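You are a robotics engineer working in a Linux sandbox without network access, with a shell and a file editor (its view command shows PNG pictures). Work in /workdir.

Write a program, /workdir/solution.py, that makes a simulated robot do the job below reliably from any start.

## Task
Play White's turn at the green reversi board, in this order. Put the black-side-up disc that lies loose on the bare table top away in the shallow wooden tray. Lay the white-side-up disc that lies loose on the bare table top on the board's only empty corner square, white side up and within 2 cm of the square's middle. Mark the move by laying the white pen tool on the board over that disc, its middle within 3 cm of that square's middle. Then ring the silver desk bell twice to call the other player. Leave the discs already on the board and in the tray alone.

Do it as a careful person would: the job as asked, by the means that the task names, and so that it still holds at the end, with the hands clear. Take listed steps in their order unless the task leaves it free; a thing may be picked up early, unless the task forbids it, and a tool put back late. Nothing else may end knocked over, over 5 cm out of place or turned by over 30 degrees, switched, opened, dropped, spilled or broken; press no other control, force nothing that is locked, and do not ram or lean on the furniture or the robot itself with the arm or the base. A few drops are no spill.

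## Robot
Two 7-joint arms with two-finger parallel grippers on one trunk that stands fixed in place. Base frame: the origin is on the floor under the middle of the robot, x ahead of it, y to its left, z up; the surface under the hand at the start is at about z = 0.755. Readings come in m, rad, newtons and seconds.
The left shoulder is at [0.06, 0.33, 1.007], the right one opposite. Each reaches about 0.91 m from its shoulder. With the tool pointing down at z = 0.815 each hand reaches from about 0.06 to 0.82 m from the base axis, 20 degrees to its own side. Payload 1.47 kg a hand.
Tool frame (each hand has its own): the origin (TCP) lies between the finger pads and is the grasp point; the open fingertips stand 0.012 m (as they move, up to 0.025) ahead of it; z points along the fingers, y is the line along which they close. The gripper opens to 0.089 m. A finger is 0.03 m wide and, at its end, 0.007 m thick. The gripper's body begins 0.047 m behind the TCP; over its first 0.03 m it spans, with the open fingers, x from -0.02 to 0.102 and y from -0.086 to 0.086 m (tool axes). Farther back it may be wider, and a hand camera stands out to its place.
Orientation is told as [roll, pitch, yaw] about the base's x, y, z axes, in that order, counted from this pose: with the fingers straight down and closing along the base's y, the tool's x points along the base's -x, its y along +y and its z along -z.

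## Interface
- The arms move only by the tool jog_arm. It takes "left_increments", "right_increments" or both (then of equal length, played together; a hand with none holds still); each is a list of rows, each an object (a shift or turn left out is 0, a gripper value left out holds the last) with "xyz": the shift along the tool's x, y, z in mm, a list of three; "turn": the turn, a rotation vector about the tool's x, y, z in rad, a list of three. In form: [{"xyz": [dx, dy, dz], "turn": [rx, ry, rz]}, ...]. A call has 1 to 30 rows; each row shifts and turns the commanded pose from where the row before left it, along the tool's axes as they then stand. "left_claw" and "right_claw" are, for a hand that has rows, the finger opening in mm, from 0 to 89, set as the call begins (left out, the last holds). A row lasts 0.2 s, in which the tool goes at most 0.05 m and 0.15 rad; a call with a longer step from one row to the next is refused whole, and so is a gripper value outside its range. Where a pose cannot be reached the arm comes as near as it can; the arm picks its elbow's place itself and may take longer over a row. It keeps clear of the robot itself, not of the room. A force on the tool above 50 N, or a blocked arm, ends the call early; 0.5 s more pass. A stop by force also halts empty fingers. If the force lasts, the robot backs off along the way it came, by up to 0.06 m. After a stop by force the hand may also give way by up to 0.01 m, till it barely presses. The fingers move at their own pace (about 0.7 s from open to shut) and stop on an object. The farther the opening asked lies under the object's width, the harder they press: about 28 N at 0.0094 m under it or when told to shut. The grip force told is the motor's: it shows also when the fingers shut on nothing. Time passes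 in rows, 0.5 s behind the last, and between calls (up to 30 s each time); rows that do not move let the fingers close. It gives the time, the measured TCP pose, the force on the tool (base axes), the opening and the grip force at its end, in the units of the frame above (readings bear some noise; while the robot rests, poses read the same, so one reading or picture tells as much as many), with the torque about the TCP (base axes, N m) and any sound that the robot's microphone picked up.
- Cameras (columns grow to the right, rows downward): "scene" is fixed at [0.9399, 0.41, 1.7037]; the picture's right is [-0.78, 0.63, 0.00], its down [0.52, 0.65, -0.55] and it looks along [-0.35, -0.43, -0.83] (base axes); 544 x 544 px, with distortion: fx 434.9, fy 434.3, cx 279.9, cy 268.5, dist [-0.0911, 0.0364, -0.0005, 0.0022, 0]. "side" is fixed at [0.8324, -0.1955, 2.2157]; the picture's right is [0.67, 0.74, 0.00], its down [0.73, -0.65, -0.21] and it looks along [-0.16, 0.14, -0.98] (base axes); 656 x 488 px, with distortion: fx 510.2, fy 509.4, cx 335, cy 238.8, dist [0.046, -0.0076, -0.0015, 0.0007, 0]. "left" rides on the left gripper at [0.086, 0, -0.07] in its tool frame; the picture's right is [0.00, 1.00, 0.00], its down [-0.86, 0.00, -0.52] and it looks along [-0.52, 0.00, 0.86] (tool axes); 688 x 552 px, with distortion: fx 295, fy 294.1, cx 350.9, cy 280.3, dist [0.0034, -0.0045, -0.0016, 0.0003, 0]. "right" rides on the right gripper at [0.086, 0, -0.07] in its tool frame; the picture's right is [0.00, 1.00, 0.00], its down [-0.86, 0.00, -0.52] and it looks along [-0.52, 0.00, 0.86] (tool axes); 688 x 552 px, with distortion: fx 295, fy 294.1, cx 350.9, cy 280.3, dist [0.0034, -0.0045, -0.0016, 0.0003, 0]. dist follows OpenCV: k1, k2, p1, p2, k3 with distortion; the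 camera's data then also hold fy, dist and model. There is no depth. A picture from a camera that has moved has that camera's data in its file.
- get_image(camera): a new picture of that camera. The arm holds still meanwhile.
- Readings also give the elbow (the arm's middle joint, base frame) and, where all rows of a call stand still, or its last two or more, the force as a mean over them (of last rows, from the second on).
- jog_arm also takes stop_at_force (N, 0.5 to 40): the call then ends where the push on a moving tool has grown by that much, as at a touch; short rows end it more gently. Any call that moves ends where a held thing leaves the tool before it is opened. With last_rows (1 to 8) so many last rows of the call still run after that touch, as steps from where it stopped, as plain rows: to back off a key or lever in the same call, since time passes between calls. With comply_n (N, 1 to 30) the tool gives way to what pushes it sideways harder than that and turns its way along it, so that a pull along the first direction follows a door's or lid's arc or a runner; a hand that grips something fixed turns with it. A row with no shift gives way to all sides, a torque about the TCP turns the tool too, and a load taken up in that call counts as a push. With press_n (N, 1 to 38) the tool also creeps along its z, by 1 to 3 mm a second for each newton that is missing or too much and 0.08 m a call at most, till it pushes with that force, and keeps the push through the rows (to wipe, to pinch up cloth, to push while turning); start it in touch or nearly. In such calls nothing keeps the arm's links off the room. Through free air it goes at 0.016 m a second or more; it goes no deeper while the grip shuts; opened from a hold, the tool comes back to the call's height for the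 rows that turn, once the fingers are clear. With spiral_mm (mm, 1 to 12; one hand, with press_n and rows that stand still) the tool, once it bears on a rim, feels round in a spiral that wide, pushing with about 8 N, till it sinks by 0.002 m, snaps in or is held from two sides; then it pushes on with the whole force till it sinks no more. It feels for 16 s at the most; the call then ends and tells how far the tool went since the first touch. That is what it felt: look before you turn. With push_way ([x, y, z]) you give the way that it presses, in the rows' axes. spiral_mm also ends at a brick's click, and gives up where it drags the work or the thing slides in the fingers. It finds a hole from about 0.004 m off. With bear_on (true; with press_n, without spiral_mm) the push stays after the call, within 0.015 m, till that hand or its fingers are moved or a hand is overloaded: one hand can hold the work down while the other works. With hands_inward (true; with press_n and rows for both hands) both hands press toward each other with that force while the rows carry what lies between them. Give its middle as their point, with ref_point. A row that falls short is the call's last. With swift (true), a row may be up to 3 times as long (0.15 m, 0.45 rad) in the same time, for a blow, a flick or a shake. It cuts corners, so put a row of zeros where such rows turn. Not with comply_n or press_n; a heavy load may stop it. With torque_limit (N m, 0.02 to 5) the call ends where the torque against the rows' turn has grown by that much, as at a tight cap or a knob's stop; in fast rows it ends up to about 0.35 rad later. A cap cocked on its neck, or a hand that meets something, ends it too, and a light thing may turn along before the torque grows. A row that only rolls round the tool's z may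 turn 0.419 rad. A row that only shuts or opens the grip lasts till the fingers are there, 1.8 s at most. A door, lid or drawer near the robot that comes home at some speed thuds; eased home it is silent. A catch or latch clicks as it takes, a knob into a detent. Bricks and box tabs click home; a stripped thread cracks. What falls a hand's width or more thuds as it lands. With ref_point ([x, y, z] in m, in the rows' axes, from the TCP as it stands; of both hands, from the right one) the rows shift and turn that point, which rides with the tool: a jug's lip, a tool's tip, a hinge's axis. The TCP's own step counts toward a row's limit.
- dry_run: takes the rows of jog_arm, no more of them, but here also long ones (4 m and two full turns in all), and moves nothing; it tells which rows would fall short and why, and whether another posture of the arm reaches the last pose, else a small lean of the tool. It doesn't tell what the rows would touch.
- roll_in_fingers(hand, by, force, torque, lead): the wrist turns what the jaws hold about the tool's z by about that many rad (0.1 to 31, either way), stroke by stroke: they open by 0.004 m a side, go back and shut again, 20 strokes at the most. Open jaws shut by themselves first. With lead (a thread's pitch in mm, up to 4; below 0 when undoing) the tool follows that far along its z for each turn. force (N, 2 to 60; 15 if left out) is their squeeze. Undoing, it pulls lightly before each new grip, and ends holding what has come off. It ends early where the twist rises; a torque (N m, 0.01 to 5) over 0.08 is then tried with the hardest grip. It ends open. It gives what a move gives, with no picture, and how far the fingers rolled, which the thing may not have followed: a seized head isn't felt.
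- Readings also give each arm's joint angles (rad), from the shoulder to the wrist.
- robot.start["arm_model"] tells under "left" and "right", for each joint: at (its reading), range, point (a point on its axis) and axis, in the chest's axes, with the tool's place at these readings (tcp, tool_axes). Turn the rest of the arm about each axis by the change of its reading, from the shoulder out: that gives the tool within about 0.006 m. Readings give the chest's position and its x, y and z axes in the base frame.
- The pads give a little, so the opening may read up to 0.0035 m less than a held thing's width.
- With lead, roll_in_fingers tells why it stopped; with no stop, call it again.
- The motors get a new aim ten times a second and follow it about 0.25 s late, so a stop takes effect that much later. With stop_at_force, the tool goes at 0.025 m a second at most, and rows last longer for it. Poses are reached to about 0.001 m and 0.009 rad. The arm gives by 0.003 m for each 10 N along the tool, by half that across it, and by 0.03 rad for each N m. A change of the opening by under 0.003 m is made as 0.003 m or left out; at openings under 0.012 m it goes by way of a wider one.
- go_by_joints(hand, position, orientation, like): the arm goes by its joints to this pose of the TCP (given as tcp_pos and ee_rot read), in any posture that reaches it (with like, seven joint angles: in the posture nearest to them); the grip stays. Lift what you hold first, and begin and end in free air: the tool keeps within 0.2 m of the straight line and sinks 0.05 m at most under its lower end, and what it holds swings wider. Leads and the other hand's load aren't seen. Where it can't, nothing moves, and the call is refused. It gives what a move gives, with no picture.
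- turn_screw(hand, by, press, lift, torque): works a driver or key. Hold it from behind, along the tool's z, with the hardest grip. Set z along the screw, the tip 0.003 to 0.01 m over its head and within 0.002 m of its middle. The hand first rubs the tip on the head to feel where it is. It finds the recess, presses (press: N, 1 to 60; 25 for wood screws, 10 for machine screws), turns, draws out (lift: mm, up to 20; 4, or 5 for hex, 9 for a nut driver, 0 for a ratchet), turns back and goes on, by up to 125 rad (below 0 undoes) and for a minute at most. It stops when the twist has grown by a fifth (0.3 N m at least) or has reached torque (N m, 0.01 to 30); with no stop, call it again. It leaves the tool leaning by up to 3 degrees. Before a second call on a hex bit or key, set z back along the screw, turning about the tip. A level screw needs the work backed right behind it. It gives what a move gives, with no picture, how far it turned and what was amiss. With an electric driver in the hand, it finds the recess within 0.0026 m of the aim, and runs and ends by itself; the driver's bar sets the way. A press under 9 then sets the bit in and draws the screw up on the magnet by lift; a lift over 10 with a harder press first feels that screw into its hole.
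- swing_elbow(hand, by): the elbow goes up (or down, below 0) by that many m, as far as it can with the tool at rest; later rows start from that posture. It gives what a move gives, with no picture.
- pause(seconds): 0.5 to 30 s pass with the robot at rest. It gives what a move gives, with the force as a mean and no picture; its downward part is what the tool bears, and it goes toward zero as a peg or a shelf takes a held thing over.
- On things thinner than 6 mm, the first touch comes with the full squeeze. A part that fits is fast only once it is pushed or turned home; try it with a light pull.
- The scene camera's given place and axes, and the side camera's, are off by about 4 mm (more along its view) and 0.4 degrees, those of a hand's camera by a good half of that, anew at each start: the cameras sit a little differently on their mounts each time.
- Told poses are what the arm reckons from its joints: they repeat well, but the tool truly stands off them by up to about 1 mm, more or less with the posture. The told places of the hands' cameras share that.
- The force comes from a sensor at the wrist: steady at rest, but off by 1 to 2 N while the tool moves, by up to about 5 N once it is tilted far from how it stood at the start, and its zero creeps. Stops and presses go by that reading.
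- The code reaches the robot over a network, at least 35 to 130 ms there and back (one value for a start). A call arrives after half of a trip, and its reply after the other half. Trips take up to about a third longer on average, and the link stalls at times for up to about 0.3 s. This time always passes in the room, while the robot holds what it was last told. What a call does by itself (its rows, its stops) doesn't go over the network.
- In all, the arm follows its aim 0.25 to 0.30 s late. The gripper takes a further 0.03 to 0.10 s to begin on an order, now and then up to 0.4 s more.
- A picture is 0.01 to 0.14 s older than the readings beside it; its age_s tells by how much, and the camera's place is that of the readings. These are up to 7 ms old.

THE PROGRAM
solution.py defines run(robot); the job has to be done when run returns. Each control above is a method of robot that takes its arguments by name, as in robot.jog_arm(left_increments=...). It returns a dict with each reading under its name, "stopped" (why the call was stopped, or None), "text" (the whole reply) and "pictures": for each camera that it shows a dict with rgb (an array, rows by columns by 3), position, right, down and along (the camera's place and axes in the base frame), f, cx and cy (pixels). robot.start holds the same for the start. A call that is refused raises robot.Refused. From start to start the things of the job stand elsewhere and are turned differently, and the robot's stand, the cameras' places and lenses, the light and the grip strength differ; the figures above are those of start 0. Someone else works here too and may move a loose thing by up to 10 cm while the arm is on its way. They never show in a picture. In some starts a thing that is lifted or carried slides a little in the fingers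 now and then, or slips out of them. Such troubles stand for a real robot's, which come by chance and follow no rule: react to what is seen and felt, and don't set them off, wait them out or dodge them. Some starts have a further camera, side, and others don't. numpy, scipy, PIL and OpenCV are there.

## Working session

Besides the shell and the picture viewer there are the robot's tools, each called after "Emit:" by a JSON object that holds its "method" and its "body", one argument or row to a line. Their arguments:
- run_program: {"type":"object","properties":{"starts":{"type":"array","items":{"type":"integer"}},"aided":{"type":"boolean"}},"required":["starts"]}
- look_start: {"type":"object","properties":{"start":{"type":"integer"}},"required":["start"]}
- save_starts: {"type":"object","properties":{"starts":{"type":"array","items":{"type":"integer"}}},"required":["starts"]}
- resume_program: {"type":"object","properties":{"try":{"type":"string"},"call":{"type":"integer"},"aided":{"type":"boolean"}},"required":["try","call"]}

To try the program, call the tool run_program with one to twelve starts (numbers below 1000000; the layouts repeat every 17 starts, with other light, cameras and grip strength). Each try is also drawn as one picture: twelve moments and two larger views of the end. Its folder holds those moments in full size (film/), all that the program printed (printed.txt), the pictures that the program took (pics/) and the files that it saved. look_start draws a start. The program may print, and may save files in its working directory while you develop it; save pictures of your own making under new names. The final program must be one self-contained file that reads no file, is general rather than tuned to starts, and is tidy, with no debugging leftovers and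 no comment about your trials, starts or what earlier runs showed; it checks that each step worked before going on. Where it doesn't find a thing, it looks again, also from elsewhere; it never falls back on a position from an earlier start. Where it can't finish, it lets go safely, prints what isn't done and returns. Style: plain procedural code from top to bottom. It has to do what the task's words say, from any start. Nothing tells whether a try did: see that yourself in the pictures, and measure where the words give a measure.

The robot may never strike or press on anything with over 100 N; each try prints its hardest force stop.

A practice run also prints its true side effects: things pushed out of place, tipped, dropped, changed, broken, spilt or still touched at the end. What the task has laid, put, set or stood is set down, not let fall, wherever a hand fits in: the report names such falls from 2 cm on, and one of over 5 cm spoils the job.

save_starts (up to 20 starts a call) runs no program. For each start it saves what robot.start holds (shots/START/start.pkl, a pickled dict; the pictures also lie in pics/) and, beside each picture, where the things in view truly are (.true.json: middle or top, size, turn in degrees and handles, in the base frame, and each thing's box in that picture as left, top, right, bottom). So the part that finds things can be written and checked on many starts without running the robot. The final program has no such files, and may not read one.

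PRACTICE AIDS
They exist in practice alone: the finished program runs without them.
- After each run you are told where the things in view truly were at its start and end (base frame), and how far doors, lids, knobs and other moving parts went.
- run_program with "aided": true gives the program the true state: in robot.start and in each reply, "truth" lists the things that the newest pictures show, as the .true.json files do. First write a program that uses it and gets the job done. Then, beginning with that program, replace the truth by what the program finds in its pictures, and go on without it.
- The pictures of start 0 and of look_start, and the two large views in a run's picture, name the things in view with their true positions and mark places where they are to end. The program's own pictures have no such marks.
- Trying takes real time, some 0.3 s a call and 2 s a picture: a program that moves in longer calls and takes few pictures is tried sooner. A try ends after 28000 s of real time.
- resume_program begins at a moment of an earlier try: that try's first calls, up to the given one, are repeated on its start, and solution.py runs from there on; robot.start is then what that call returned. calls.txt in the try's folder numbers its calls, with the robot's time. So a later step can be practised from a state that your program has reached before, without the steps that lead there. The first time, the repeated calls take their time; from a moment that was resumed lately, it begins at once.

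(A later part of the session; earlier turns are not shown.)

Emit:
{"method": "run_program", "body": {
  "starts": [119,120,121,123,124,125,126,127],
  "aided": true
}}

```text
start 119: the program ran to its end; ended at 190 s after 119 calls; force stops 0; side effects: none; picture: runs/017_start119/film.png
truly, at the start (base frame, m): reversi disc middle [0.369, 0.165, 0.728], turned 121.0 degrees; disc tray top [0.545, 0.2, 0.729], turned -90.0 degrees; reversi disc middle [0.416, 0.051, 0.728], turned 37.0 degrees; board square a eight top [0.603, -0.053, 0.778], turned -90.0 degrees; pen tool middle [0.353, -0.011, 0.73], turned -90.0 degrees; reversi board middle [0.75, -0.2, 0.769], turned -90.0 degrees; bell plunger middle [0.74, 0.17, 0.783], slid to -0.0 (shut 0.0, open 0.005); reversi disc middle [0.602, -0.139, 0.781], turned 78.0 degrees; reversi disc middle [0.601, -0.178, 0.781], turned -171.0 degrees; reversi disc middle [0.645, -0.093, 0.781], turned 179.0 degrees; reversi disc middle [0.643, -0.137, 0.781], turned -70.0 degrees; reversi disc middle [0.563, 0.25, 0.733], turned -90.0 degrees; reversi disc middle [0.604, -0.221, 0.781], turned -60.0 degrees; reversi disc middle [0.529, 0.2, 0.733], turned -40.0 degrees; reversi disc middle [0.644, -0.18, 0.781], turned 41.0 degrees; disc tray middle [0.545, 0.2, 0.733], turned -90.0 degrees
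truly, at the end (base frame, m): reversi disc middle [0.49, 0.188, 0.742], turned 87.0 degrees; disc tray top [0.545, 0.2, 0.729], turned -90.0 degrees; reversi disc middle [0.416, 0.051, 0.728], turned 37.0 degrees; board square a eight top [0.603, -0.053, 0.778], turned -90.0 degrees; pen tool middle [0.353, -0.011, 0.73], turned -90.0 degrees; reversi board middle [0.75, -0.2, 0.769], turned -90.0 degrees; bell plunger middle [0.74, 0.17, 0.783], slid to -0.0 (shut 0.0, open 0.005); hand gel cap middle [0.508, -0.58, 0.805], turned -70.0 degrees; hand gel bottle middle [0.508, -0.58, 0.764], turned -70.0 degrees; tablet middle [0.608, -0.607, 0.801], turned -118.0 degrees; tablet volume plus key middle [0.623, -0.669, 0.839], slid to -0.0 (shut 0.0, open 0.001); tablet power key middle [0.611, -0.692, 0.839], slid to -0.0 (shut 0.0, open 0.001); tablet volume minus key middle [0.632, -0.653, 0.839], slid to -0.0 (shut 0.0, open 0.001); tablet stand middle [0.608, -0.607, 0.775], turned -118.0 degrees; reversi disc middle [0.605, -0.349, 0.781], turned 88.0 degrees; black clock key middle [0.352, -0.846, 0.779], slid to -0.0 (shut 0.0, open 0.004)
truly, parts that move: bell plunger slides from 0 (shut) to 5 (open) mm: -0 at the start, -0 to -0 on the way, -0 at the end; zero key slides from 0 (shut) to 2 (open) mm: -0 at the start, -0 to -0 on the way, -0 at the end; count key slides from 0 (shut) to 3 (open) mm: -0 at the start, -0 to -0 on the way, -0 at the end; black clock key slides from 0 (shut) to 4 (open) mm: -0 at the start, -0 to -0 on the way, -0 at the end; tablet volume plus key slides from 0 (shut) to 1 (open) mm: -0 at the start, -0 to -0 on the way, -0 at the end; tablet power key slides from 0 (shut) to 1 (open) mm: -0 at the start, -0 to -0 on the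 way, -0 at the end; tablet volume minus key slides from 0 (shut) to 1 (open) mm: -0 at the start, -0 to -0 on the way, -0 at the end
Stopped: the black disc was not found. Not done: put the black disc in the tray; lay the white disc on the empty corner; lay the pen tool over the white disc; ring the bell twice.

start 120: the program ran to its end; ended at 273 s after 183 calls; force stops 0; side effects: none; picture: runs/017_start120/film.png
truly, at the start (base frame, m): reversi disc middle [0.371, 0.164, 0.728], turned 162.0 degrees; disc tray top [0.545, 0.2, 0.729], turned -90.0 degrees; reversi disc middle [0.395, 0.056, 0.728], turned 80.0 degrees; board square a eight top [0.603, -0.053, 0.778], turned -90.0 degrees; pen tool middle [0.333, -0.013, 0.73], turned -90.0 degrees; reversi board middle [0.75, -0.2, 0.769], turned -90.0 degrees; bell plunger middle [0.74, 0.17, 0.783], slid to -0.0 (shut 0.0, open 0.005); reversi disc middle [0.602, -0.139, 0.781], turned 78.0 degrees; reversi disc middle [0.601, -0.178, 0.781], turned -171.0 degrees; reversi disc middle [0.604, -0.22, 0.781], turned -60.0 degrees; reversi disc middle [0.529, 0.2, 0.733], turned -40.0 degrees; reversi disc middle [0.563, 0.25, 0.733], turned -90.0 degrees; reversi disc middle [0.643, -0.136, 0.781], turned -70.0 degrees; reversi disc middle [0.601, -0.263, 0.781], turned -23.0 degrees; disc tray middle [0.545, 0.2, 0.733], turned -90.0 degrees; reversi disc middle [0.644, -0.18, 0.781], turned 41.0 degrees
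truly, at the end (base frame, m): reversi disc middle [0.569, 0.201, 0.733], turned 111.0 degrees; disc tray top [0.549, 0.199, 0.729], turned -90.0 degrees; reversi disc middle [0.61, -0.054, 0.781], turned -99.0 degrees; board square a eight top [0.603, -0.053, 0.778], turned -90.0 degrees; pen tool middle [0.608, -0.047, 0.79], turned -90.0 degrees; reversi board middle [0.75, -0.2, 0.769], turned -90.0 degrees; bell plunger middle [0.741, 0.17, 0.783], slid to -0.0 (shut 0.0, open 0.005); hand gel cap middle [0.508, -0.58, 0.805], turned -70.0 degrees; hand gel bottle middle [0.508, -0.58, 0.764], turned -70.0 degrees; tablet middle [0.608, -0.606, 0.801], turned -118.0 degrees; tablet volume plus key middle [0.623, -0.669, 0.839], slid to -0.0 (shut 0.0, open 0.001); tablet volume minus key middle [0.632, -0.652, 0.839], slid to -0.0 (shut 0.0, open 0.001); tablet power key middle [0.611, -0.692, 0.839], slid to -0.0 (shut 0.0, open 0.001); tablet stand middle [0.609, -0.607, 0.775], turned -118.0 degrees; reversi disc middle [0.605, -0.349, 0.781], turned 88.0 degrees; black clock key middle [0.352, -0.846, 0.779], slid to -0.0 (shut 0.0, open 0.004)
truly, parts that move: bell plunger slides from 0 (shut) to 5 (open) mm: -0 at the start, -0 to 4.8 on the way, -0 at the end; black clock key slides from 0 (shut) to 4 (open) mm: -0 at the start, -0 to -0 on the way, -0 at the end; zero key slides from 0 (shut) to 2 (open) mm: -0 at the start, -0 to -0 on the way, -0 at the end; count key slides from 0 (shut) to 3 (open) mm: -0 at the start, -0 to -0 on the way, -0 at the end; tablet volume plus key slides from 0 (shut) to 1 (open) mm: -0 at the start, -0 to -0 on the way, -0 at the end; tablet volume minus key slides from 0 (shut) to 1 (open) mm: -0 at the start, -0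 to -0 on the way, -0 at the end; tablet power key slides from 0 (shut) to 1 (open) mm: -0 at the start, -0 to -0 on the way, -0 at the end
White's turn is played.

start 121: the program ran to its end; ended at 208 s after 129 calls; force stops 0; side effects: none; picture: runs/017_start121/film.png
truly, at the start (base frame, m): reversi disc middle [0.349, 0.104, 0.728], turned -145.0 degrees; disc tray top [0.545, 0.2, 0.729], turned -90.0 degrees; reversi disc middle [0.39, 0.05, 0.728], turned -90.0 degrees; board square a eight top [0.603, -0.053, 0.778], turned -90.0 degrees; pen tool middle [0.315, -0.026, 0.73], turned -90.0 degrees; reversi board middle [0.75, -0.2, 0.769], turned -90.0 degrees; bell plunger middle [0.74, 0.17, 0.783], slid to -0.0 (shut 0.0, open 0.005); reversi disc middle [0.602, -0.139, 0.781], turned 78.0 degrees; reversi disc middle [0.601, -0.178, 0.781], turned -171.0 degrees; reversi disc middle [0.645, -0.093, 0.781], turned 179.0 degrees; reversi disc middle [0.604, -0.22, 0.781], turned -60.0 degrees; reversi disc middle [0.643, -0.136, 0.781], turned -70.0 degrees; reversi disc middle [0.644, -0.18, 0.781], turned 41.0 degrees; reversi disc middle [0.601, -0.263, 0.781], turned -23.0 degrees; reversi disc middle [0.645, -0.219, 0.781], turned 115.0 degrees; reversi disc middle [0.687, -0.136, 0.781], turned 142.0 degrees
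truly, at the end (base frame, m): reversi disc middle [0.451, 0.164, 0.728], turned -47.0 degrees; disc tray top [0.545, 0.2, 0.729], turned -90.0 degrees; reversi disc middle [0.39, 0.05, 0.728], turned -90.0 degrees; board square a eight top [0.603, -0.053, 0.778], turned -90.0 degrees; pen tool middle [0.315, -0.026, 0.73], turned -90.0 degrees; reversi board middle [0.75, -0.2, 0.769], turned -90.0 degrees; bell plunger middle [0.74, 0.17, 0.783], slid to -0.0 (shut 0.0, open 0.005); hand gel cap middle [0.508, -0.58, 0.805], turned -70.0 degrees; hand gel bottle middle [0.508, -0.58, 0.764], turned -70.0 degrees; tablet middle [0.608, -0.606, 0.801], turned -118.0 degrees; tablet volume plus key middle [0.623, -0.669, 0.839], slid to -0.0 (shut 0.0, open 0.001); tablet volume minus key middle [0.632, -0.652, 0.839], slid to -0.0 (shut 0.0, open 0.001); tablet power key middle [0.611, -0.692, 0.839], slid to -0.0 (shut 0.0, open 0.001); tablet stand middle [0.609, -0.607, 0.775], turned -118.0 degrees; reversi disc middle [0.605, -0.349, 0.781], turned 88.0 degrees; black clock key middle [0.352, -0.846, 0.779], slid to -0.0 (shut 0.0, open 0.004)
truly, parts that move: bell plunger slides from 0 (shut) to 5 (open) mm: -0 at the start, -0 to -0 on the way, -0 at the end; black clock key slides from 0 (shut) to 4 (open) mm: -0 at the start, -0 to -0 on the way, -0 at the end; zero key slides from 0 (shut) to 2 (open) mm: -0 at the start, -0 to -0 on the way, -0 at the end; count key slides from 0 (shut) to 3 (open) mm: -0 at the start, -0 to -0 on the way, -0 at the end; tablet volume minus key slides from 0 (shut) to 1 (open) mm: -0 at the start, -0 to -0 on the way, -0 at the end; tablet volume plus key slides from 0 (shut) to 1 (open) mm: -0 at the start, -0 to -0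 on the way, -0 at the end; tablet power key slides from 0 (shut) to 1 (open) mm: -0 at the start, -0 to -0 on the way, -0 at the end
Stopped: the black disc was not found. Not done: put the black disc in the tray; lay the white disc on the empty corner; lay the pen tool over the white disc; ring the bell twice.

start 123: the program ran to its end; ended at 204 s after 118 calls; force stops 0; side effects: none; picture: runs/017_start123/film.png
truly, at the start (base frame, m): reversi disc middle [0.371, 0.109, 0.728], turned -50.0 degrees; disc tray top [0.595, 0.15, 0.729], turned -90.0 degrees; reversi disc middle [0.464, 0.026, 0.728], turned 43.0 degrees; board square a eight top [0.653, -0.103, 0.778], turned -90.0 degrees; pen tool middle [0.344, -0.071, 0.73], turned -90.0 degrees; reversi board middle [0.8, -0.25, 0.769], turned -90.0 degrees; bell plunger middle [0.79, 0.12, 0.783], slid to -0.0 (shut 0.0, open 0.005); reversi disc middle [0.652, -0.189, 0.781], turned 78.0 degrees; reversi disc middle [0.651, -0.228, 0.781], turned -171.0 degrees; reversi disc middle [0.654, -0.271, 0.781], turned -60.0 degrees; reversi disc middle [0.693, -0.187, 0.781], turned -70.0 degrees; reversi disc middle [0.694, -0.23, 0.781], turned 41.0 degrees; reversi disc middle [0.651, -0.313, 0.781], turned -23.0 degrees; reversi disc middle [0.695, -0.143, 0.781], turned 179.0 degrees; reversi disc middle [0.695, -0.269, 0.781], turned 115.0 degrees; reversi disc middle [0.653, -0.354, 0.781], turned 51.0 degrees
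truly, at the end (base frame, m): reversi disc middle [0.521, 0.137, 0.728], turned -137.0 degrees; disc tray top [0.595, 0.15, 0.729], turned -90.0 degrees; reversi disc middle [0.464, 0.026, 0.728], turned 43.0 degrees; board square a eight top [0.653, -0.103, 0.778], turned -90.0 degrees; pen tool middle [0.344, -0.071, 0.73], turned -90.0 degrees; reversi board middle [0.8, -0.25, 0.769], turned -90.0 degrees; bell plunger middle [0.79, 0.12, 0.783], slid to -0.0 (shut 0.0, open 0.005); hand gel cap middle [0.558, -0.63, 0.805], turned -70.0 degrees; hand gel bottle middle [0.558, -0.63, 0.764], turned -70.0 degrees; tablet middle [0.658, -0.657, 0.801], turned -118.0 degrees; reversi disc middle [0.655, -0.399, 0.781], turned 88.0 degrees; reversi disc middle [0.653, -0.354, 0.781], turned 51.0 degrees; tablet stand middle [0.658, -0.657, 0.775], turned -118.0 degrees; reversi disc middle [0.651, -0.313, 0.781], turned -23.0 degrees; reversi disc middle [0.696, -0.4, 0.781], turned -77.0 degrees; black clock key middle [0.402, -0.896, 0.779], slid to -0.0 (shut 0.0, open 0.004)
truly, parts that move: bell plunger slides from 0 (shut) to 5 (open) mm: -0 at the start, -0 to -0 on the way, -0 at the end; black clock key slides from 0 (shut) to 4 (open) mm: -0 at the start, -0 to -0 on the way, -0 at the end; zero key slides from 0 (shut) to 2 (open) mm: -0 at the start, -0 to -0 on the way, -0 at the end; count key slides from 0 (shut) to 3 (open) mm: -0 at the start, -0 to -0 on the way, -0 at the end
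Stopped: the black disc was not found. Not done: put the black disc in the tray; lay the white disc on the empty corner; lay the pen tool over the white disc; ring the bell twice.

start 124: the program ran to its end; ended at 233 s after 169 calls; force stops 0; side effects: none; picture: runs/017_start124/film.png
truly, at the start (base frame, m): reversi disc middle [0.448, 0.172, 0.728], turned -108.0 degrees; disc tray top [0.595, 0.2, 0.729], turned -90.0 degrees; reversi disc middle [0.443, 0.027, 0.728], turned -19.0 degrees; board square a eight top [0.653, -0.053, 0.778], turned -90.0 degrees; pen tool middle [0.372, -0.011, 0.73], turned -90.0 degrees; reversi board middle [0.8, -0.2, 0.769], turned -90.0 degrees; bell plunger middle [0.79, 0.17, 0.783], slid to -0.0 (shut 0.0, open 0.005); reversi disc middle [0.652, -0.139, 0.781], turned 78.0 degrees; reversi disc middle [0.651, -0.178, 0.781], turned -171.0 degrees; reversi disc middle [0.654, -0.221, 0.781], turned -60.0 degrees; reversi disc middle [0.651, -0.263, 0.781], turned -23.0 degrees; reversi disc middle [0.693, -0.137, 0.781], turned -70.0 degrees; reversi disc middle [0.694, -0.18, 0.781], turned 41.0 degrees; reversi disc middle [0.695, -0.093, 0.781], turned 179.0 degrees; reversi disc middle [0.695, -0.219, 0.781], turned 115.0 degrees; reversi disc middle [0.653, -0.304, 0.781], turned 51.0 degrees
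truly, at the end (base frame, m): reversi disc middle [0.62, 0.201, 0.733], turned -160.0 degrees; disc tray top [0.601, 0.197, 0.729], turned -90.0 degrees; reversi disc middle [0.659, -0.052, 0.781], turned -22.0 degrees; board square a eight top [0.653, -0.053, 0.778], turned -90.0 degrees; pen tool middle [0.657, -0.048, 0.79], turned -90.0 degrees; reversi board middle [0.8, -0.2, 0.769], turned -90.0 degrees; bell plunger middle [0.791, 0.17, 0.783], slid to -0.0 (shut 0.0, open 0.005); hand gel cap middle [0.558, -0.58, 0.805], turned -70.0 degrees; hand gel bottle middle [0.558, -0.58, 0.764], turned -70.0 degrees; tablet middle [0.658, -0.607, 0.801], turned -118.0 degrees; black clock key middle [0.402, -0.846, 0.779], slid to -0.0 (shut 0.0, open 0.004); tablet stand middle [0.658, -0.607, 0.775], turned -118.0 degrees; reversi disc middle [0.655, -0.349, 0.781], turned 88.0 degrees; clock pause key middle [0.411, -0.887, 0.778], slid to -0.0 (shut 0.0, open 0.002); clock power switch middle [0.385, -0.895, 0.781], slid to 0.0 (shut 0.0, open 0.018); reversi disc middle [0.653, -0.304, 0.781], turned 51.0 degrees
truly, parts that move: bell plunger slides from 0 (shut) to 5 (open) mm: -0 at the start, -0 to 4.9 on the way, -0 at the end; black clock key slides from 0 (shut) to 4 (open) mm: -0 at the start, -0 to -0 on the way, -0 at the end; zero key slides from 0 (shut) to 2 (open) mm: -0 at the start, -0 to -0 on the way, -0 at the end; count key slides from 0 (shut) to 3 (open) mm: -0 at the start, -0 to -0 on the way, -0 at the end; clock pause key slides from 0 (shut) to 2 (open) mm: -0 at the start, -0 to -0 on the way, -0 at the end; clock power switch slides from 0 (shut) to 18 (open) mm: 0 at the start, 0 to 0 on the way, 0 at the end
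White's turn is played.

start 125: the program ran to its end; ended at 400 s after 244 calls; force stops 0; side effects: spare tipped; spare on the floor; picture: runs/017_start125/film.png
truly, at the start (base frame, m): reversi disc middle [0.377, 0.124, 0.728], turned 132.0 degrees; disc tray top [0.595, 0.15, 0.729], turned -90.0 degrees; reversi disc middle [0.44, 0.0, 0.728], turned -90.0 degrees; board square a eight top [0.653, -0.103, 0.778], turned -90.0 degrees; pen tool middle [0.323, -0.063, 0.73], turned -90.0 degrees; reversi board middle [0.8, -0.25, 0.769], turned -90.0 degrees; bell plunger middle [0.79, 0.12, 0.783], slid to -0.0 (shut 0.0, open 0.005); reversi disc middle [0.652, -0.189, 0.781], turned 78.0 degrees; reversi disc middle [0.651, -0.228, 0.781], turned -171.0 degrees; reversi disc middle [0.579, 0.15, 0.733], turned -40.0 degrees; reversi disc middle [0.654, -0.271, 0.781], turned -60.0 degrees; reversi disc middle [0.695, -0.143, 0.781], turned 179.0 degrees; reversi disc middle [0.693, -0.187, 0.781], turned -70.0 degrees; disc tray middle [0.595, 0.15, 0.733], turned -90.0 degrees; reversi disc middle [0.613, 0.2, 0.733], turned -90.0 degrees; reversi disc middle [0.694, -0.23, 0.781], turned 41.0 degrees
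truly, at the end (base frame, m): reversi disc middle [0.618, 0.15, 0.733], turned 137.0 degrees; disc tray top [0.595, 0.15, 0.729], turned -90.0 degrees; reversi disc middle [1.225, 0.272, 0.017], turned 15.0 degrees; board square a eight top [0.653, -0.103, 0.778], turned -90.0 degrees; pen tool middle [0.323, -0.063, 0.73], turned -90.0 degrees; reversi board middle [0.8, -0.25, 0.769], turned -90.0 degrees; bell plunger middle [0.79, 0.12, 0.783], slid to -0.0 (shut 0.0, open 0.005); hand gel cap middle [0.558, -0.63, 0.805], turned -70.0 degrees; hand gel bottle middle [0.558, -0.63, 0.764], turned -70.0 degrees; tablet middle [0.658, -0.657, 0.801], turned -118.0 degrees; reversi disc middle [0.655, -0.399, 0.781], turned 88.0 degrees; reversi disc middle [0.653, -0.354, 0.781], turned 51.0 degrees; tablet stand middle [0.658, -0.657, 0.775], turned -118.0 degrees; reversi disc middle [0.651, -0.313, 0.781], turned -23.0 degrees; reversi disc middle [0.696, -0.4, 0.781], turned -77.0 degrees; reversi disc middle [0.695, -0.357, 0.781], turned 14.0 degrees
truly, parts that move: bell plunger slides from 0 (shut) to 5 (open) mm: -0 at the start, -0 to -0 on the way, -0 at the end; zero key slides from 0 (shut) to 2 (open) mm: -0 at the start, -0 to -0 on the way, -0 at the end; count key slides from 0 (shut) to 3 (open) mm: -0 at the start, -0 to -0 on the way, -0 at the end; tablet power key slides from 0 (shut) to 1 (open) mm: -0 at the start, -0 to -0 on the way, -0 at the end; black clock key slides from 0 (shut) to 4 (open) mm: -0 at the start, -0 to -0 on the way, -0 at the end; tablet volume minus key slides from 0 (shut) to 1 (open) mm: -0 at the start, -0 to -0 on the way, -0 at the end; tablet volume plus key slides from 0 (shut) to 1 (open) mm: -0 at the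 start, -0 to -0 on the way, -0 at the end
Stopped: the white disc was not found. Not done: lay the white disc on the empty corner; lay the pen tool over the white disc; ring the bell twice.

start 126: the program ran to its end; ended at 253 s after 168 calls; force stops 0; side effects: none; picture: runs/017_start126/film.png
truly, at the start (base frame, m): reversi disc middle [0.39, 0.11, 0.728], turned -90.0 degrees; disc tray top [0.545, 0.15, 0.729], turned -90.0 degrees; reversi disc middle [0.425, 0.032, 0.728], turned -82.0 degrees; board square a eight top [0.603, -0.103, 0.778], turned -90.0 degrees; pen tool middle [0.353, -0.051, 0.73], turned -90.0 degrees; reversi board middle [0.75, -0.25, 0.769], turned -90.0 degrees; bell plunger middle [0.74, 0.12, 0.783], slid to -0.0 (shut 0.0, open 0.005); reversi disc middle [0.602, -0.189, 0.781], turned 78.0 degrees; reversi disc middle [0.601, -0.228, 0.781], turned -171.0 degrees; reversi disc middle [0.645, -0.143, 0.781], turned 179.0 degrees; reversi disc middle [0.643, -0.187, 0.781], turned -70.0 degrees; reversi disc middle [0.604, -0.271, 0.781], turned -60.0 degrees; reversi disc middle [0.644, -0.23, 0.781], turned 41.0 degrees; reversi disc middle [0.601, -0.313, 0.781], turned -23.0 degrees; reversi disc middle [0.645, -0.269, 0.781], turned 115.0 degrees; reversi disc middle [0.687, -0.186, 0.781], turned 142.0 degrees
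truly, at the end (base frame, m): reversi disc middle [0.517, 0.135, 0.743], turned -91.0 degrees; disc tray top [0.545, 0.15, 0.729], turned -90.0 degrees; reversi disc middle [0.607, -0.101, 0.781], turned 7.0 degrees; board square a eight top [0.603, -0.103, 0.778], turned -90.0 degrees; pen tool middle [0.606, -0.095, 0.79], turned -90.0 degrees; reversi board middle [0.75, -0.25, 0.769], turned -90.0 degrees; bell plunger middle [0.741, 0.12, 0.783], slid to -0.0 (shut 0.0, open 0.005); hand gel cap middle [0.508, -0.63, 0.805], turned -70.0 degrees; hand gel bottle middle [0.508, -0.63, 0.764], turned -70.0 degrees; tablet middle [0.608, -0.657, 0.801], turned -118.0 degrees; reversi disc middle [0.605, -0.399, 0.781], turned 88.0 degrees; reversi disc middle [0.603, -0.354, 0.781], turned 51.0 degrees; tablet volume minus key middle [0.632, -0.703, 0.839], slid to -0.0 (shut 0.0, open 0.001); tablet stand middle [0.608, -0.657, 0.775], turned -118.0 degrees; tablet volume plus key middle [0.623, -0.719, 0.839], slid to -0.0 (shut 0.0, open 0.001); tablet power key middle [0.61, -0.742, 0.839], slid to -0.0 (shut 0.0, open 0.001)
truly, parts that move: bell plunger slides from 0 (shut) to 5 (open) mm: -0 at the start, -0 to 4.8 on the way, -0 at the end; tablet volume minus key slides from 0 (shut) to 1 (open) mm: -0 at the start, -0 to -0 on the way, -0 at the end; tablet volume plus key slides from 0 (shut) to 1 (open) mm: -0 at the start, -0 to -0 on the way, -0 at the end; tablet power key slides from 0 (shut) to 1 (open) mm: -0 at the start, -0 to -0 on the way, -0 at the end; zero key slides from 0 (shut) to 2 (open) mm: -0 at the start, -0 to -0 on the way, -0 at the end; count key slides from 0 (shut) to 3 (open) mm: -0 at the start, -0 to -0 on the way,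 -0 at the end
White's turn is played.

start 127: the program ran to its end; ended at 206 s after 118 calls; force stops 0; side effects: none; picture: runs/017_start127/film.png
truly, at the start (base frame, m): reversi disc middle [0.353, 0.021, 0.728], turned -146.0 degrees; disc tray top [0.545, 0.1, 0.729], turned -90.0 degrees; reversi disc middle [0.415, -0.051, 0.728], turned -136.0 degrees; board square a eight top [0.603, -0.153, 0.778], turned -90.0 degrees; pen tool middle [0.338, -0.113, 0.73], turned -90.0 degrees; reversi board middle [0.75, -0.3, 0.769], turned -90.0 degrees; bell plunger middle [0.74, 0.07, 0.783], slid to -0.0 (shut 0.0, open 0.005); reversi disc middle [0.529, 0.1, 0.733], turned -40.0 degrees; reversi disc middle [0.563, 0.15, 0.733], turned -90.0 degrees; disc tray middle [0.545, 0.1, 0.733], turned -90.0 degrees; reversi disc middle [0.562, 0.05, 0.733], turned 10.0 degrees; reversi disc middle [0.602, -0.239, 0.781], turned 78.0 degrees; reversi disc middle [0.601, -0.278, 0.781], turned -171.0 degrees; reversi disc middle [0.645, -0.193, 0.781], turned 179.0 degrees; reversi disc middle [0.643, -0.237, 0.781], turned -70.0 degrees; reversi disc middle [0.604, -0.321, 0.781], turned -60.0 degrees
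truly, at the end (base frame, m): reversi disc middle [0.449, 0.071, 0.728], turned -39.0 degrees; disc tray top [0.545, 0.1, 0.729], turned -90.0 degrees; reversi disc middle [0.415, -0.051, 0.728], turned -136.0 degrees; board square a eight top [0.603, -0.153, 0.778], turned -90.0 degrees; pen tool middle [0.338, -0.113, 0.73], turned -90.0 degrees; reversi board middle [0.75, -0.3, 0.769], turned -90.0 degrees; bell plunger middle [0.74, 0.07, 0.783], slid to -0.0 (shut 0.0, open 0.005); hand gel cap middle [0.508, -0.68, 0.805], turned -70.0 degrees; hand gel bottle middle [0.508, -0.68, 0.764], turned -70.0 degrees; reversi disc middle [0.605, -0.449, 0.781], turned 88.0 degrees; reversi disc middle [0.603, -0.404, 0.781], turned 51.0 degrees; reversi disc middle [0.601, -0.363, 0.781], turned -23.0 degrees; tablet middle [0.608, -0.707, 0.801], turned -118.0 degrees; reversi disc middle [0.646, -0.45, 0.781], turned -77.0 degrees; reversi disc middle [0.645, -0.407, 0.781], turned 14.0 degrees; reversi disc middle [0.604, -0.321, 0.781], turned -60.0 degrees
truly, parts that move: bell plunger slides from 0 (shut) to 5 (open) mm: -0 at the start, -0 to -0 on the way, -0 at the end; zero key slides from 0 (shut) to 2 (open) mm: -0 at the start, -0 to -0 on the way, -0 at the end; count key slides from 0 (shut) to 3 (open) mm: -0 at the start, -0 to -0 on the way, -0 at the end
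Stopped: the black disc was not found. Not done: put the black disc in the tray; lay the white disc on the empty corner; lay the pen tool over the white disc; ring the bell twice.
```

```bash
cd /workdir; for s in 119 120 121 123 124 125 126 127; do echo == $s; grep -h "DROP\|TRUTH black\|TRUTH white\|TRUTH tray\|pick_up\|carry\|is_in_tray" runs/017_start$s/log.txt | cut -c1-120 | awk 'NR>4' | head -16; done
```

```text
== 119
  52.8 DROP black off -0.003 height 0.034
  56.6 carry . left black [0.5664, 0.1994, 0.0] 3.1362 -> False
  58.8       TRUTH black [0.49, 0.188, 0.742] yaw 87.0 tilt 90
== 120
  56.7 DROP black off 0.0023 height 0.034
  60.5 carry . left black [0.5676, 0.201, 0.0] 3.1448 -> False
  62.9       TRUTH black [0.51, 0.188, 0.744] yaw 157.0 tilt 15
  63.9 is_in_tray . <black [0.5083, 0.1888, 0.7298] yaw=0.000 s=1.00> -> False
  74.3 pick_up . left <black [0.509, 0.1872, 0.7298] yaw=-0.000 s=0.98> 4.0179 0.0070 True -> True
  76.7 carry . left black [0.5606, 0.201, 0.0] 3.1448 -> True
  83.8       TRUTH black [0.569, 0.201, 0.733] yaw 111.0 tilt 0
  83.8       TRUTH tray [0.549, 0.199, 0.729] yaw -90.0 tilt None
  84.8 is_in_tray . <black [0.57, 0.2017, 0.7298] yaw=-0.000 s=1.00> -> True
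 120.6 pick_up . right <white [0.3948, 0.0555, 0.7248] yaw=0.000 s=1.00> -1.5756 0.0000 True -> True
 122.4 DROP white off -0.012 height 0.047
 126.2 carry . right white [0.6091, -0.0534, 0.7767] -1.5746 -> False
 128.9       TRUTH white [0.465, 0.015, 0.728] yaw 99.0 tilt 180
 143.8 pick_up . right <black [0.4652, 0.0147, 0.724] yaw=-0.000 s=0.77> -0.0035 -0.0070 True -> True
 185.9 carry . left white [0.3941, 0.0558, 0.7248] 3.1433 -> True
 198.7       TRUTH white [0.395, 0.056, 0.728] yaw 171.0 tilt 0
== 121
  62.9 DROP black off -0.011 height 0.034
  67.0 carry . left black [0.5683, 0.1986, 0.0] 3.1431 -> False
  69.9       TRUTH black [0.451, 0.164, 0.728] yaw -47.0 tilt 180
== 123
  56.6 DROP black off -0.0083 height 0.034
  60.9 carry . left black [0.6181, 0.1505, 0.0] 3.1432 -> False
  63.7       TRUTH black [0.521, 0.137, 0.728] yaw -137.0 tilt 180
== 124
  63.2 DROP black off 0.0079 height 0.034
  67.7 carry . left black [0.619, 0.1994, 0.0] 3.1447 -> False
  70.5       TRUTH black [0.56, 0.187, 0.744] yaw -111.0 tilt 15
  71.6 is_in_tray . <black [0.5594, 0.1867, 0.7295] yaw=-0.000 s=1.00> -> False
  75.9 pick_up . left <black [0.5605, 0.185, 0.7295] yaw=-0.000 s=0.98> 4.0178 0.0070 True -> False
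  80.0 is_in_tray . <black [0.5604, 0.1857, 0.7295] yaw=0.000 s=0.94> -> False
  89.3 pick_up . left <black [0.5605, 0.1848, 0.7295] yaw=-0.000 s=0.92> 4.0167 0.0070 False -> True
  91.5 carry . left black [0.612, 0.1993, 0.0] 3.1447 -> True
  98.9       TRUTH black [0.62, 0.201, 0.733] yaw -160.0 tilt 0
  98.9       TRUTH tray [0.601, 0.197, 0.729] yaw -90.0 tilt None
 100.1 is_in_tray . <black [0.621, 0.2007, 0.7295] yaw=-0.000 s=1.00> -> True
 142.5 pick_up . right <white [0.4429, 0.0256, 0.7245] yaw=-0.000 s=1.00> -1.5692 0.0000 True -> True
 144.6 DROP white off 0.0056 height 0.059
 148.8 carry . right white [0.6586, -0.0546, 0.7807] -1.5701 -> False
 151.5       TRUTH white [0.541, -0.01, 0.759] yaw -23.0 tilt 0
 162.3 pick_up . right <white [0.5406, -0.0118, 0.7554] yaw=-0.000 s=1.00> -1.5712 0.0000 True -> True
== 125
  59.3 DROP black off -0.0148 height 0.034
  63.3 carry . left black [0.6167, 0.1506, 0.0] 3.1400 -> False
  65.8       TRUTH black [0.528, 0.139, 0.728] yaw 136.0 tilt 0
  66.8 is_in_tray . <black [0.5279, 0.1394, 0.7243] yaw=-0.000 s=0.94> -> False
  76.7 pick_up . left <black [0.5279, 0.1392, 0.7243] yaw=-0.000 s=0.94> 3.1407 0.0070 True -> True
  78.5 carry . left black [0.6097, 0.1506, 0.0] 3.1400 -> True
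  85.7       TRUTH black [0.618, 0.15, 0.733] yaw 137.0 tilt 0
  86.8 is_in_tray . <black [0.6172, 0.1499, 0.7293] yaw=-0.000 s=0.90> -> True
 126.9 pick_up . right <white [0.4403, 0.0009, 0.7243] yaw=0.000 s=1.00> -1.5701 0.0000 True -> True
 129.0 DROP white off -0.0093 height 0.047
 133.0 carry . right white [0.6592, -0.1032, 0.777] -1.5706 -> False
 135.3       TRUTH white [0.507, -0.041, 0.728] yaw -90.0 tilt 180
 149.9 pick_up . right <black [0.5076, -0.0397, 0.7246] yaw=-0.000 s=1.00> 3.1407 0.0000 True -> True
 189.9 carry . left white [0.4407, 0.0034, 0.7243] 3.1421 -> False
 199.2       TRUTH white [1.225, 0.272, 0.017] yaw 15.0 tilt 90
 205.8       TRUTH white [0.653, -0.103, 0.778] yaw -90.0 tilt None
== 126
  59.6 DROP black off 0.0089 height 0.034
  63.5 carry . left black [0.5668, 0.1492, 0.0] 3.1401 -> False
  66.4       TRUTH black [0.517, 0.135, 0.743] yaw -91.0 tilt 12
  67.4 is_in_tray . <black [0.5151, 0.1336, 0.7355] yaw=-0.000 s=0.94> -> True
 104.4 pick_up . right <white [0.4244, 0.0323, 0.7241] yaw=0.000 s=1.00> -1.5718 0.0000 True -> True
 106.2 DROP white off -0.0001 height 0.047
 109.9 carry . right white [0.608, -0.1014, 0.7824] -1.5713 -> False
 112.5       TRUTH white [0.438, -0.012, 0.728] yaw -103.0 tilt 180
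 124.2 pick_up . right <black [0.4368, -0.0112, 0.7246] yaw=0.000 s=1.00> -1.5729 0.0000 True -> True
 164.5 carry . left white [0.4241, 0.0337, 0.7241] 3.1432 -> False
 173.6       TRUTH white [0.404, 0.157, 0.728] yaw -84.0 tilt 0
 184.9 pick_up . right <white [0.4033, 0.1573, 0.7246] yaw=-0.000 s=1.00> -3.1412 0.0000 True -> True
 189.1 carry . right white [0.608, -0.1014, 0.7824] -1.5713 -> True
 195.3       TRUTH white [0.607, -0.101, 0.781] yaw 7.0 tilt 0
 213.1 pick_up . right <pen [0.3486, -0.03, 0.7246] yaw=4.712 s=1.00> 4.7108 0.0000 True -> True
 216.6 carry . right pen [0.6021, -0.0839, 0.7824] 4.7093 -> True
== 127
  55.9 DROP black off -0.0104 height 0.034
  60.0 carry . left black [0.5665, 0.0986, 0.0] 3.1425 -> False
  62.4       TRUTH black [0.449, 0.071, 0.728] yaw -39.0 tilt 180
```

```bash
cd /workdir; awk '$1>=149 && $1<=200' runs/017_start125/log.txt | cut -c1-210 | head -24;  awk '$1>=124 && $1<=172' runs/017_start126/log.txt | cut -c1-210 | head -22; echo; grep -h "left the tool" runs/*/log.txt | cut -c1-200; grep -c "left the tool" runs/0{0,1}*/calls.txt 2>/dev/null | grep -v ":0"
```

```text
 149.1    jog right 1 [0.5074, -0.0396, 0.7501] [0.0, 0.005, -3.142] w 0.0343 g 27.5 q7 -0.161  
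 149.9    jog right 1 [0.507, -0.0398, 0.7618] [0.0, 0.007, 3.142] w 0.0343 g 28.0 q7 -0.155  
 149.9 pick_up . right <black [0.5076, -0.0397, 0.7246] yaw=-0.000 s=1.00> 3.1407 0.0000 True -> True
 151.4    jog right 4 [0.5076, -0.0404, 0.9055] [-0.002, 0.0, -3.142] w 0.0343 g 27.3 q7 -0.08  
 157.2    jog right 26 [0.4, -0.0217, 0.9038] [-1.571, -0.784, 3.138] w 0.0343 g 28.0 q7 -0.382  
 163.5    jog left 28 [0.4001, 0.1447, 0.9047] [1.571, 0.787, -3.139] w 0.0495 g 0.0 q7 -1.185  
 169.9    jog left 25 [0.4004, 0.0227, 0.9047] [1.567, 0.787, -3.14] w 0.0495 g 0.1 q7 -1.201  
 171.5    jog left 1 [0.4002, 0.0229, 0.9051] [1.569, 0.787, -3.14] w 0.0343 g 27.6 q7 -1.201  
 172.7    jog right 1 [0.3998, -0.0213, 0.9041] [-1.569, -0.782, 3.14] w 0.0499 g 0.0 q7 -0.382  
 176.8    jog right 22 [0.4007, -0.1444, 0.905] [-0.408, -0.208, -3.142] w 0.0499 g 0.1 q7 -0.393 thud stopped in row 18 (left hand): the held thing left the tool; the commanded pose is now the
 178.3    jog right 4 [0.4004, -0.1449, 0.945] [-0.002, -0.203, 3.14] w 0.0499 g 0.0 q7 -0.199 thud, thud 
 181.7    jog right 10 [0.3411, -0.5186, 0.9798] [-0.004, -0.003, -3.138] w 0.0889 g 0.0 q7 -0.976  
 186.8    jog left 22 [0.3999, 0.146, 0.9052] [0.002, 0.002, -3.14] w 0.0 g 22.2 q7 0.548  
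 189.9    jog left 12 [0.4413, 0.0043, 0.777] [0.002, 0.0, -3.14] w 0.0 g 21.7 q7 0.621  
 189.9 carry . left white [0.4407, 0.0034, 0.7243] 3.1421 -> False
 189.9 turn_over . right 0.0000 [0.4407, 0.0034, 0.7243] -> None
 191.5    jog left 5 [0.4402, 0.0049, 0.9458] [0.003, 0.004, -3.141] w 0.0 g 21.7 q7 0.688  
 195.0    jog left 14 [0.3385, 0.521, 0.9814] [0.003, 0.002, -3.141] w 0.0889 g 0.1 q7 -0.129  
 199.2    jog right 14 [0.4151, 0.0026, 0.9444] [-0.004, -0.005, -3.138] w 0.0889 g 0.0 q7 0.047  
 199.2    pic 42 right
 199.2       TRUTH white [1.225, 0.272, 0.017] yaw 15.0 tilt 90
 199.2 observe . . <white [0.4407, 0.0034, 0.7243] yaw=0.000 s=0.00> -> None
 124.2    jog right 1 [0.4364, -0.0116, 0.7624] [-0.002, -0.002, -1.572] w 0.0345 g 25.1 q7 -0.862  
 124.2 pick_up . right <black [0.4368, -0.0112, 0.7246] yaw=0.000 s=1.00> -1.5729 0.0000 True -> True
 125.6    jog right 4 [0.4361, -0.0114, 0.9052] [-0.002, -0.002, -1.572] w 0.0345 g 24.9 q7 -0.862  
 132.3    jog right 30 [0.4003, -0.1446, 0.9044] [-1.573, -0.785, 3.141] w 0.0345 g 24.7 q7 -0.468  
 133.7    jog right 4 [0.3993, -0.0207, 0.9049] [-1.573, -0.784, -3.14] w 0.0345 g 24.7 q7 -0.44  
 140.0    jog left 28 [0.3998, 0.1449, 0.9038] [1.565, 0.785, 3.135] w 0.0499 g 0.1 q7 -1.897  
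 145.7    jog left 25 [0.3987, 0.0224, 0.9031] [1.565, 0.785, 3.136] w 0.0496 g 0.0 q7 -2.04  
 147.0    jog left 1 [0.3995, 0.0225, 0.9029] [1.564, 0.785, 3.135] w 0.0345 g 25.3 q7 -2.04  
 148.0    jog right 1 [0.3993, -0.0213, 0.9048] [-1.573, -0.784, -3.14] w 0.0505 g 0.1 q7 -0.44  
 153.0    jog right 22 [0.4, -0.1444, 0.9051] [0.001, 0.0, -3.14] w 0.0499 g 0.1 q7 0.513  
 153.9    jog right 1 [0.3999, -0.1444, 0.9443] [0.0, 0.001, -3.14] w 0.0499 g 0.1 q7 0.515  
 156.7    jog right 10 [0.3408, -0.5202, 0.9805] [-0.002, 0.0, -3.142] w 0.0887 g 0.1 q7 -0.241  
 161.8    jog left 22 [0.4, 0.1452, 0.9043] [-0.004, 0.004, -3.14] w 0.0 g 18.8 q7 0.482 thud stopped in row 22 (left hand): the held thing left the tool; the commanded pose is now the
 164.5    jog left 10 [0.4248, 0.0337, 0.7771] [0.0, -0.003, -3.14] w 0.0 g 19.2 q7 0.756  
 164.5 carry . left white [0.4241, 0.0337, 0.7241] 3.1432 -> False
 164.5 turn_over . right 0.0000 [0.4241, 0.0337, 0.7241] -> None
 166.1    jog left 5 [0.4235, 0.034, 0.9452] [0.002, -0.002, -3.14] w 0.0 g 18.9 q7 0.686  
 170.1    jog left 13 [0.3401, 0.519, 0.9793] [0.002, -0.002, 3.142] w 0.0887 g 0.1 q7 -0.339  

  41.8 carry right [0.6029, -0.1064, 0.8205] w=0.0 g=19.8 F=[-0.4, -0.4, -0.4] q7=-2.227 ['stopped in row 6 (right hand): the held thing left the tool; the commanded pose is now the measured one']
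  70.8 rise right [0.348, -0.0437, 0.7727] w=0.0 g=20.2 F=[-0.2, 0.0, -0.2] q7=-0.251 ['stopped in row 1 (right hand): the held thing left the tool; the commanded pose is now the measured one']
  19.2 carry left [0.4663, 0.063, 0.7789] w=0.0 g=22.2 F=[-0.1, 0.0, 0.0] q7=-1.094 ['stopped in row 13 (left hand): the held thing left the tool; the commanded pose is now the measured one']
 137.2    jog right 15 [0.4336, -0.0138, 0.7834] [0.002, -0.003, -1.567] w 0.0 g 18.9 q7 -0.698  stopped in row 7 (right hand): the held thing left the tool; the commanded pose is now the
  48.2    jog left 14 [0.4186, 0.1322, 0.7772] [0.0, -0.002, 3.14] w 0.0 g 22.1 q7 0.213  stopped in row 4 (left hand): the held thing left the tool; the commanded pose is now the 
 158.4    jog right 16 [0.6172, -0.0307, 0.8253] [-0.001, 0.002, -1.567] w 0.0 g 20.4 q7 -0.843  stopped in row 15 (right hand): the held thing left the tool; the commanded pose is now th
  52.6    jog left 12 [0.3687, 0.108, 0.7767] [0.0, -0.002, 3.133] w 0.0 g 22.6 q7 0.637  stopped in row 5 (left hand): the held thing left the tool; the commanded pose is now the 
 176.8    jog right 22 [0.4007, -0.1444, 0.905] [-0.408, -0.208, -3.142] w 0.0499 g 0.1 q7 -0.393 thud stopped in row 18 (left hand): the held thing left the tool; the commanded pose is now the
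 161.8    jog left 22 [0.4, 0.1452, 0.9043] [-0.004, 0.004, -3.14] w 0.0 g 18.8 q7 0.482 thud stopped in row 22 (left hand): the held thing left the tool; the commanded pose is now the
```

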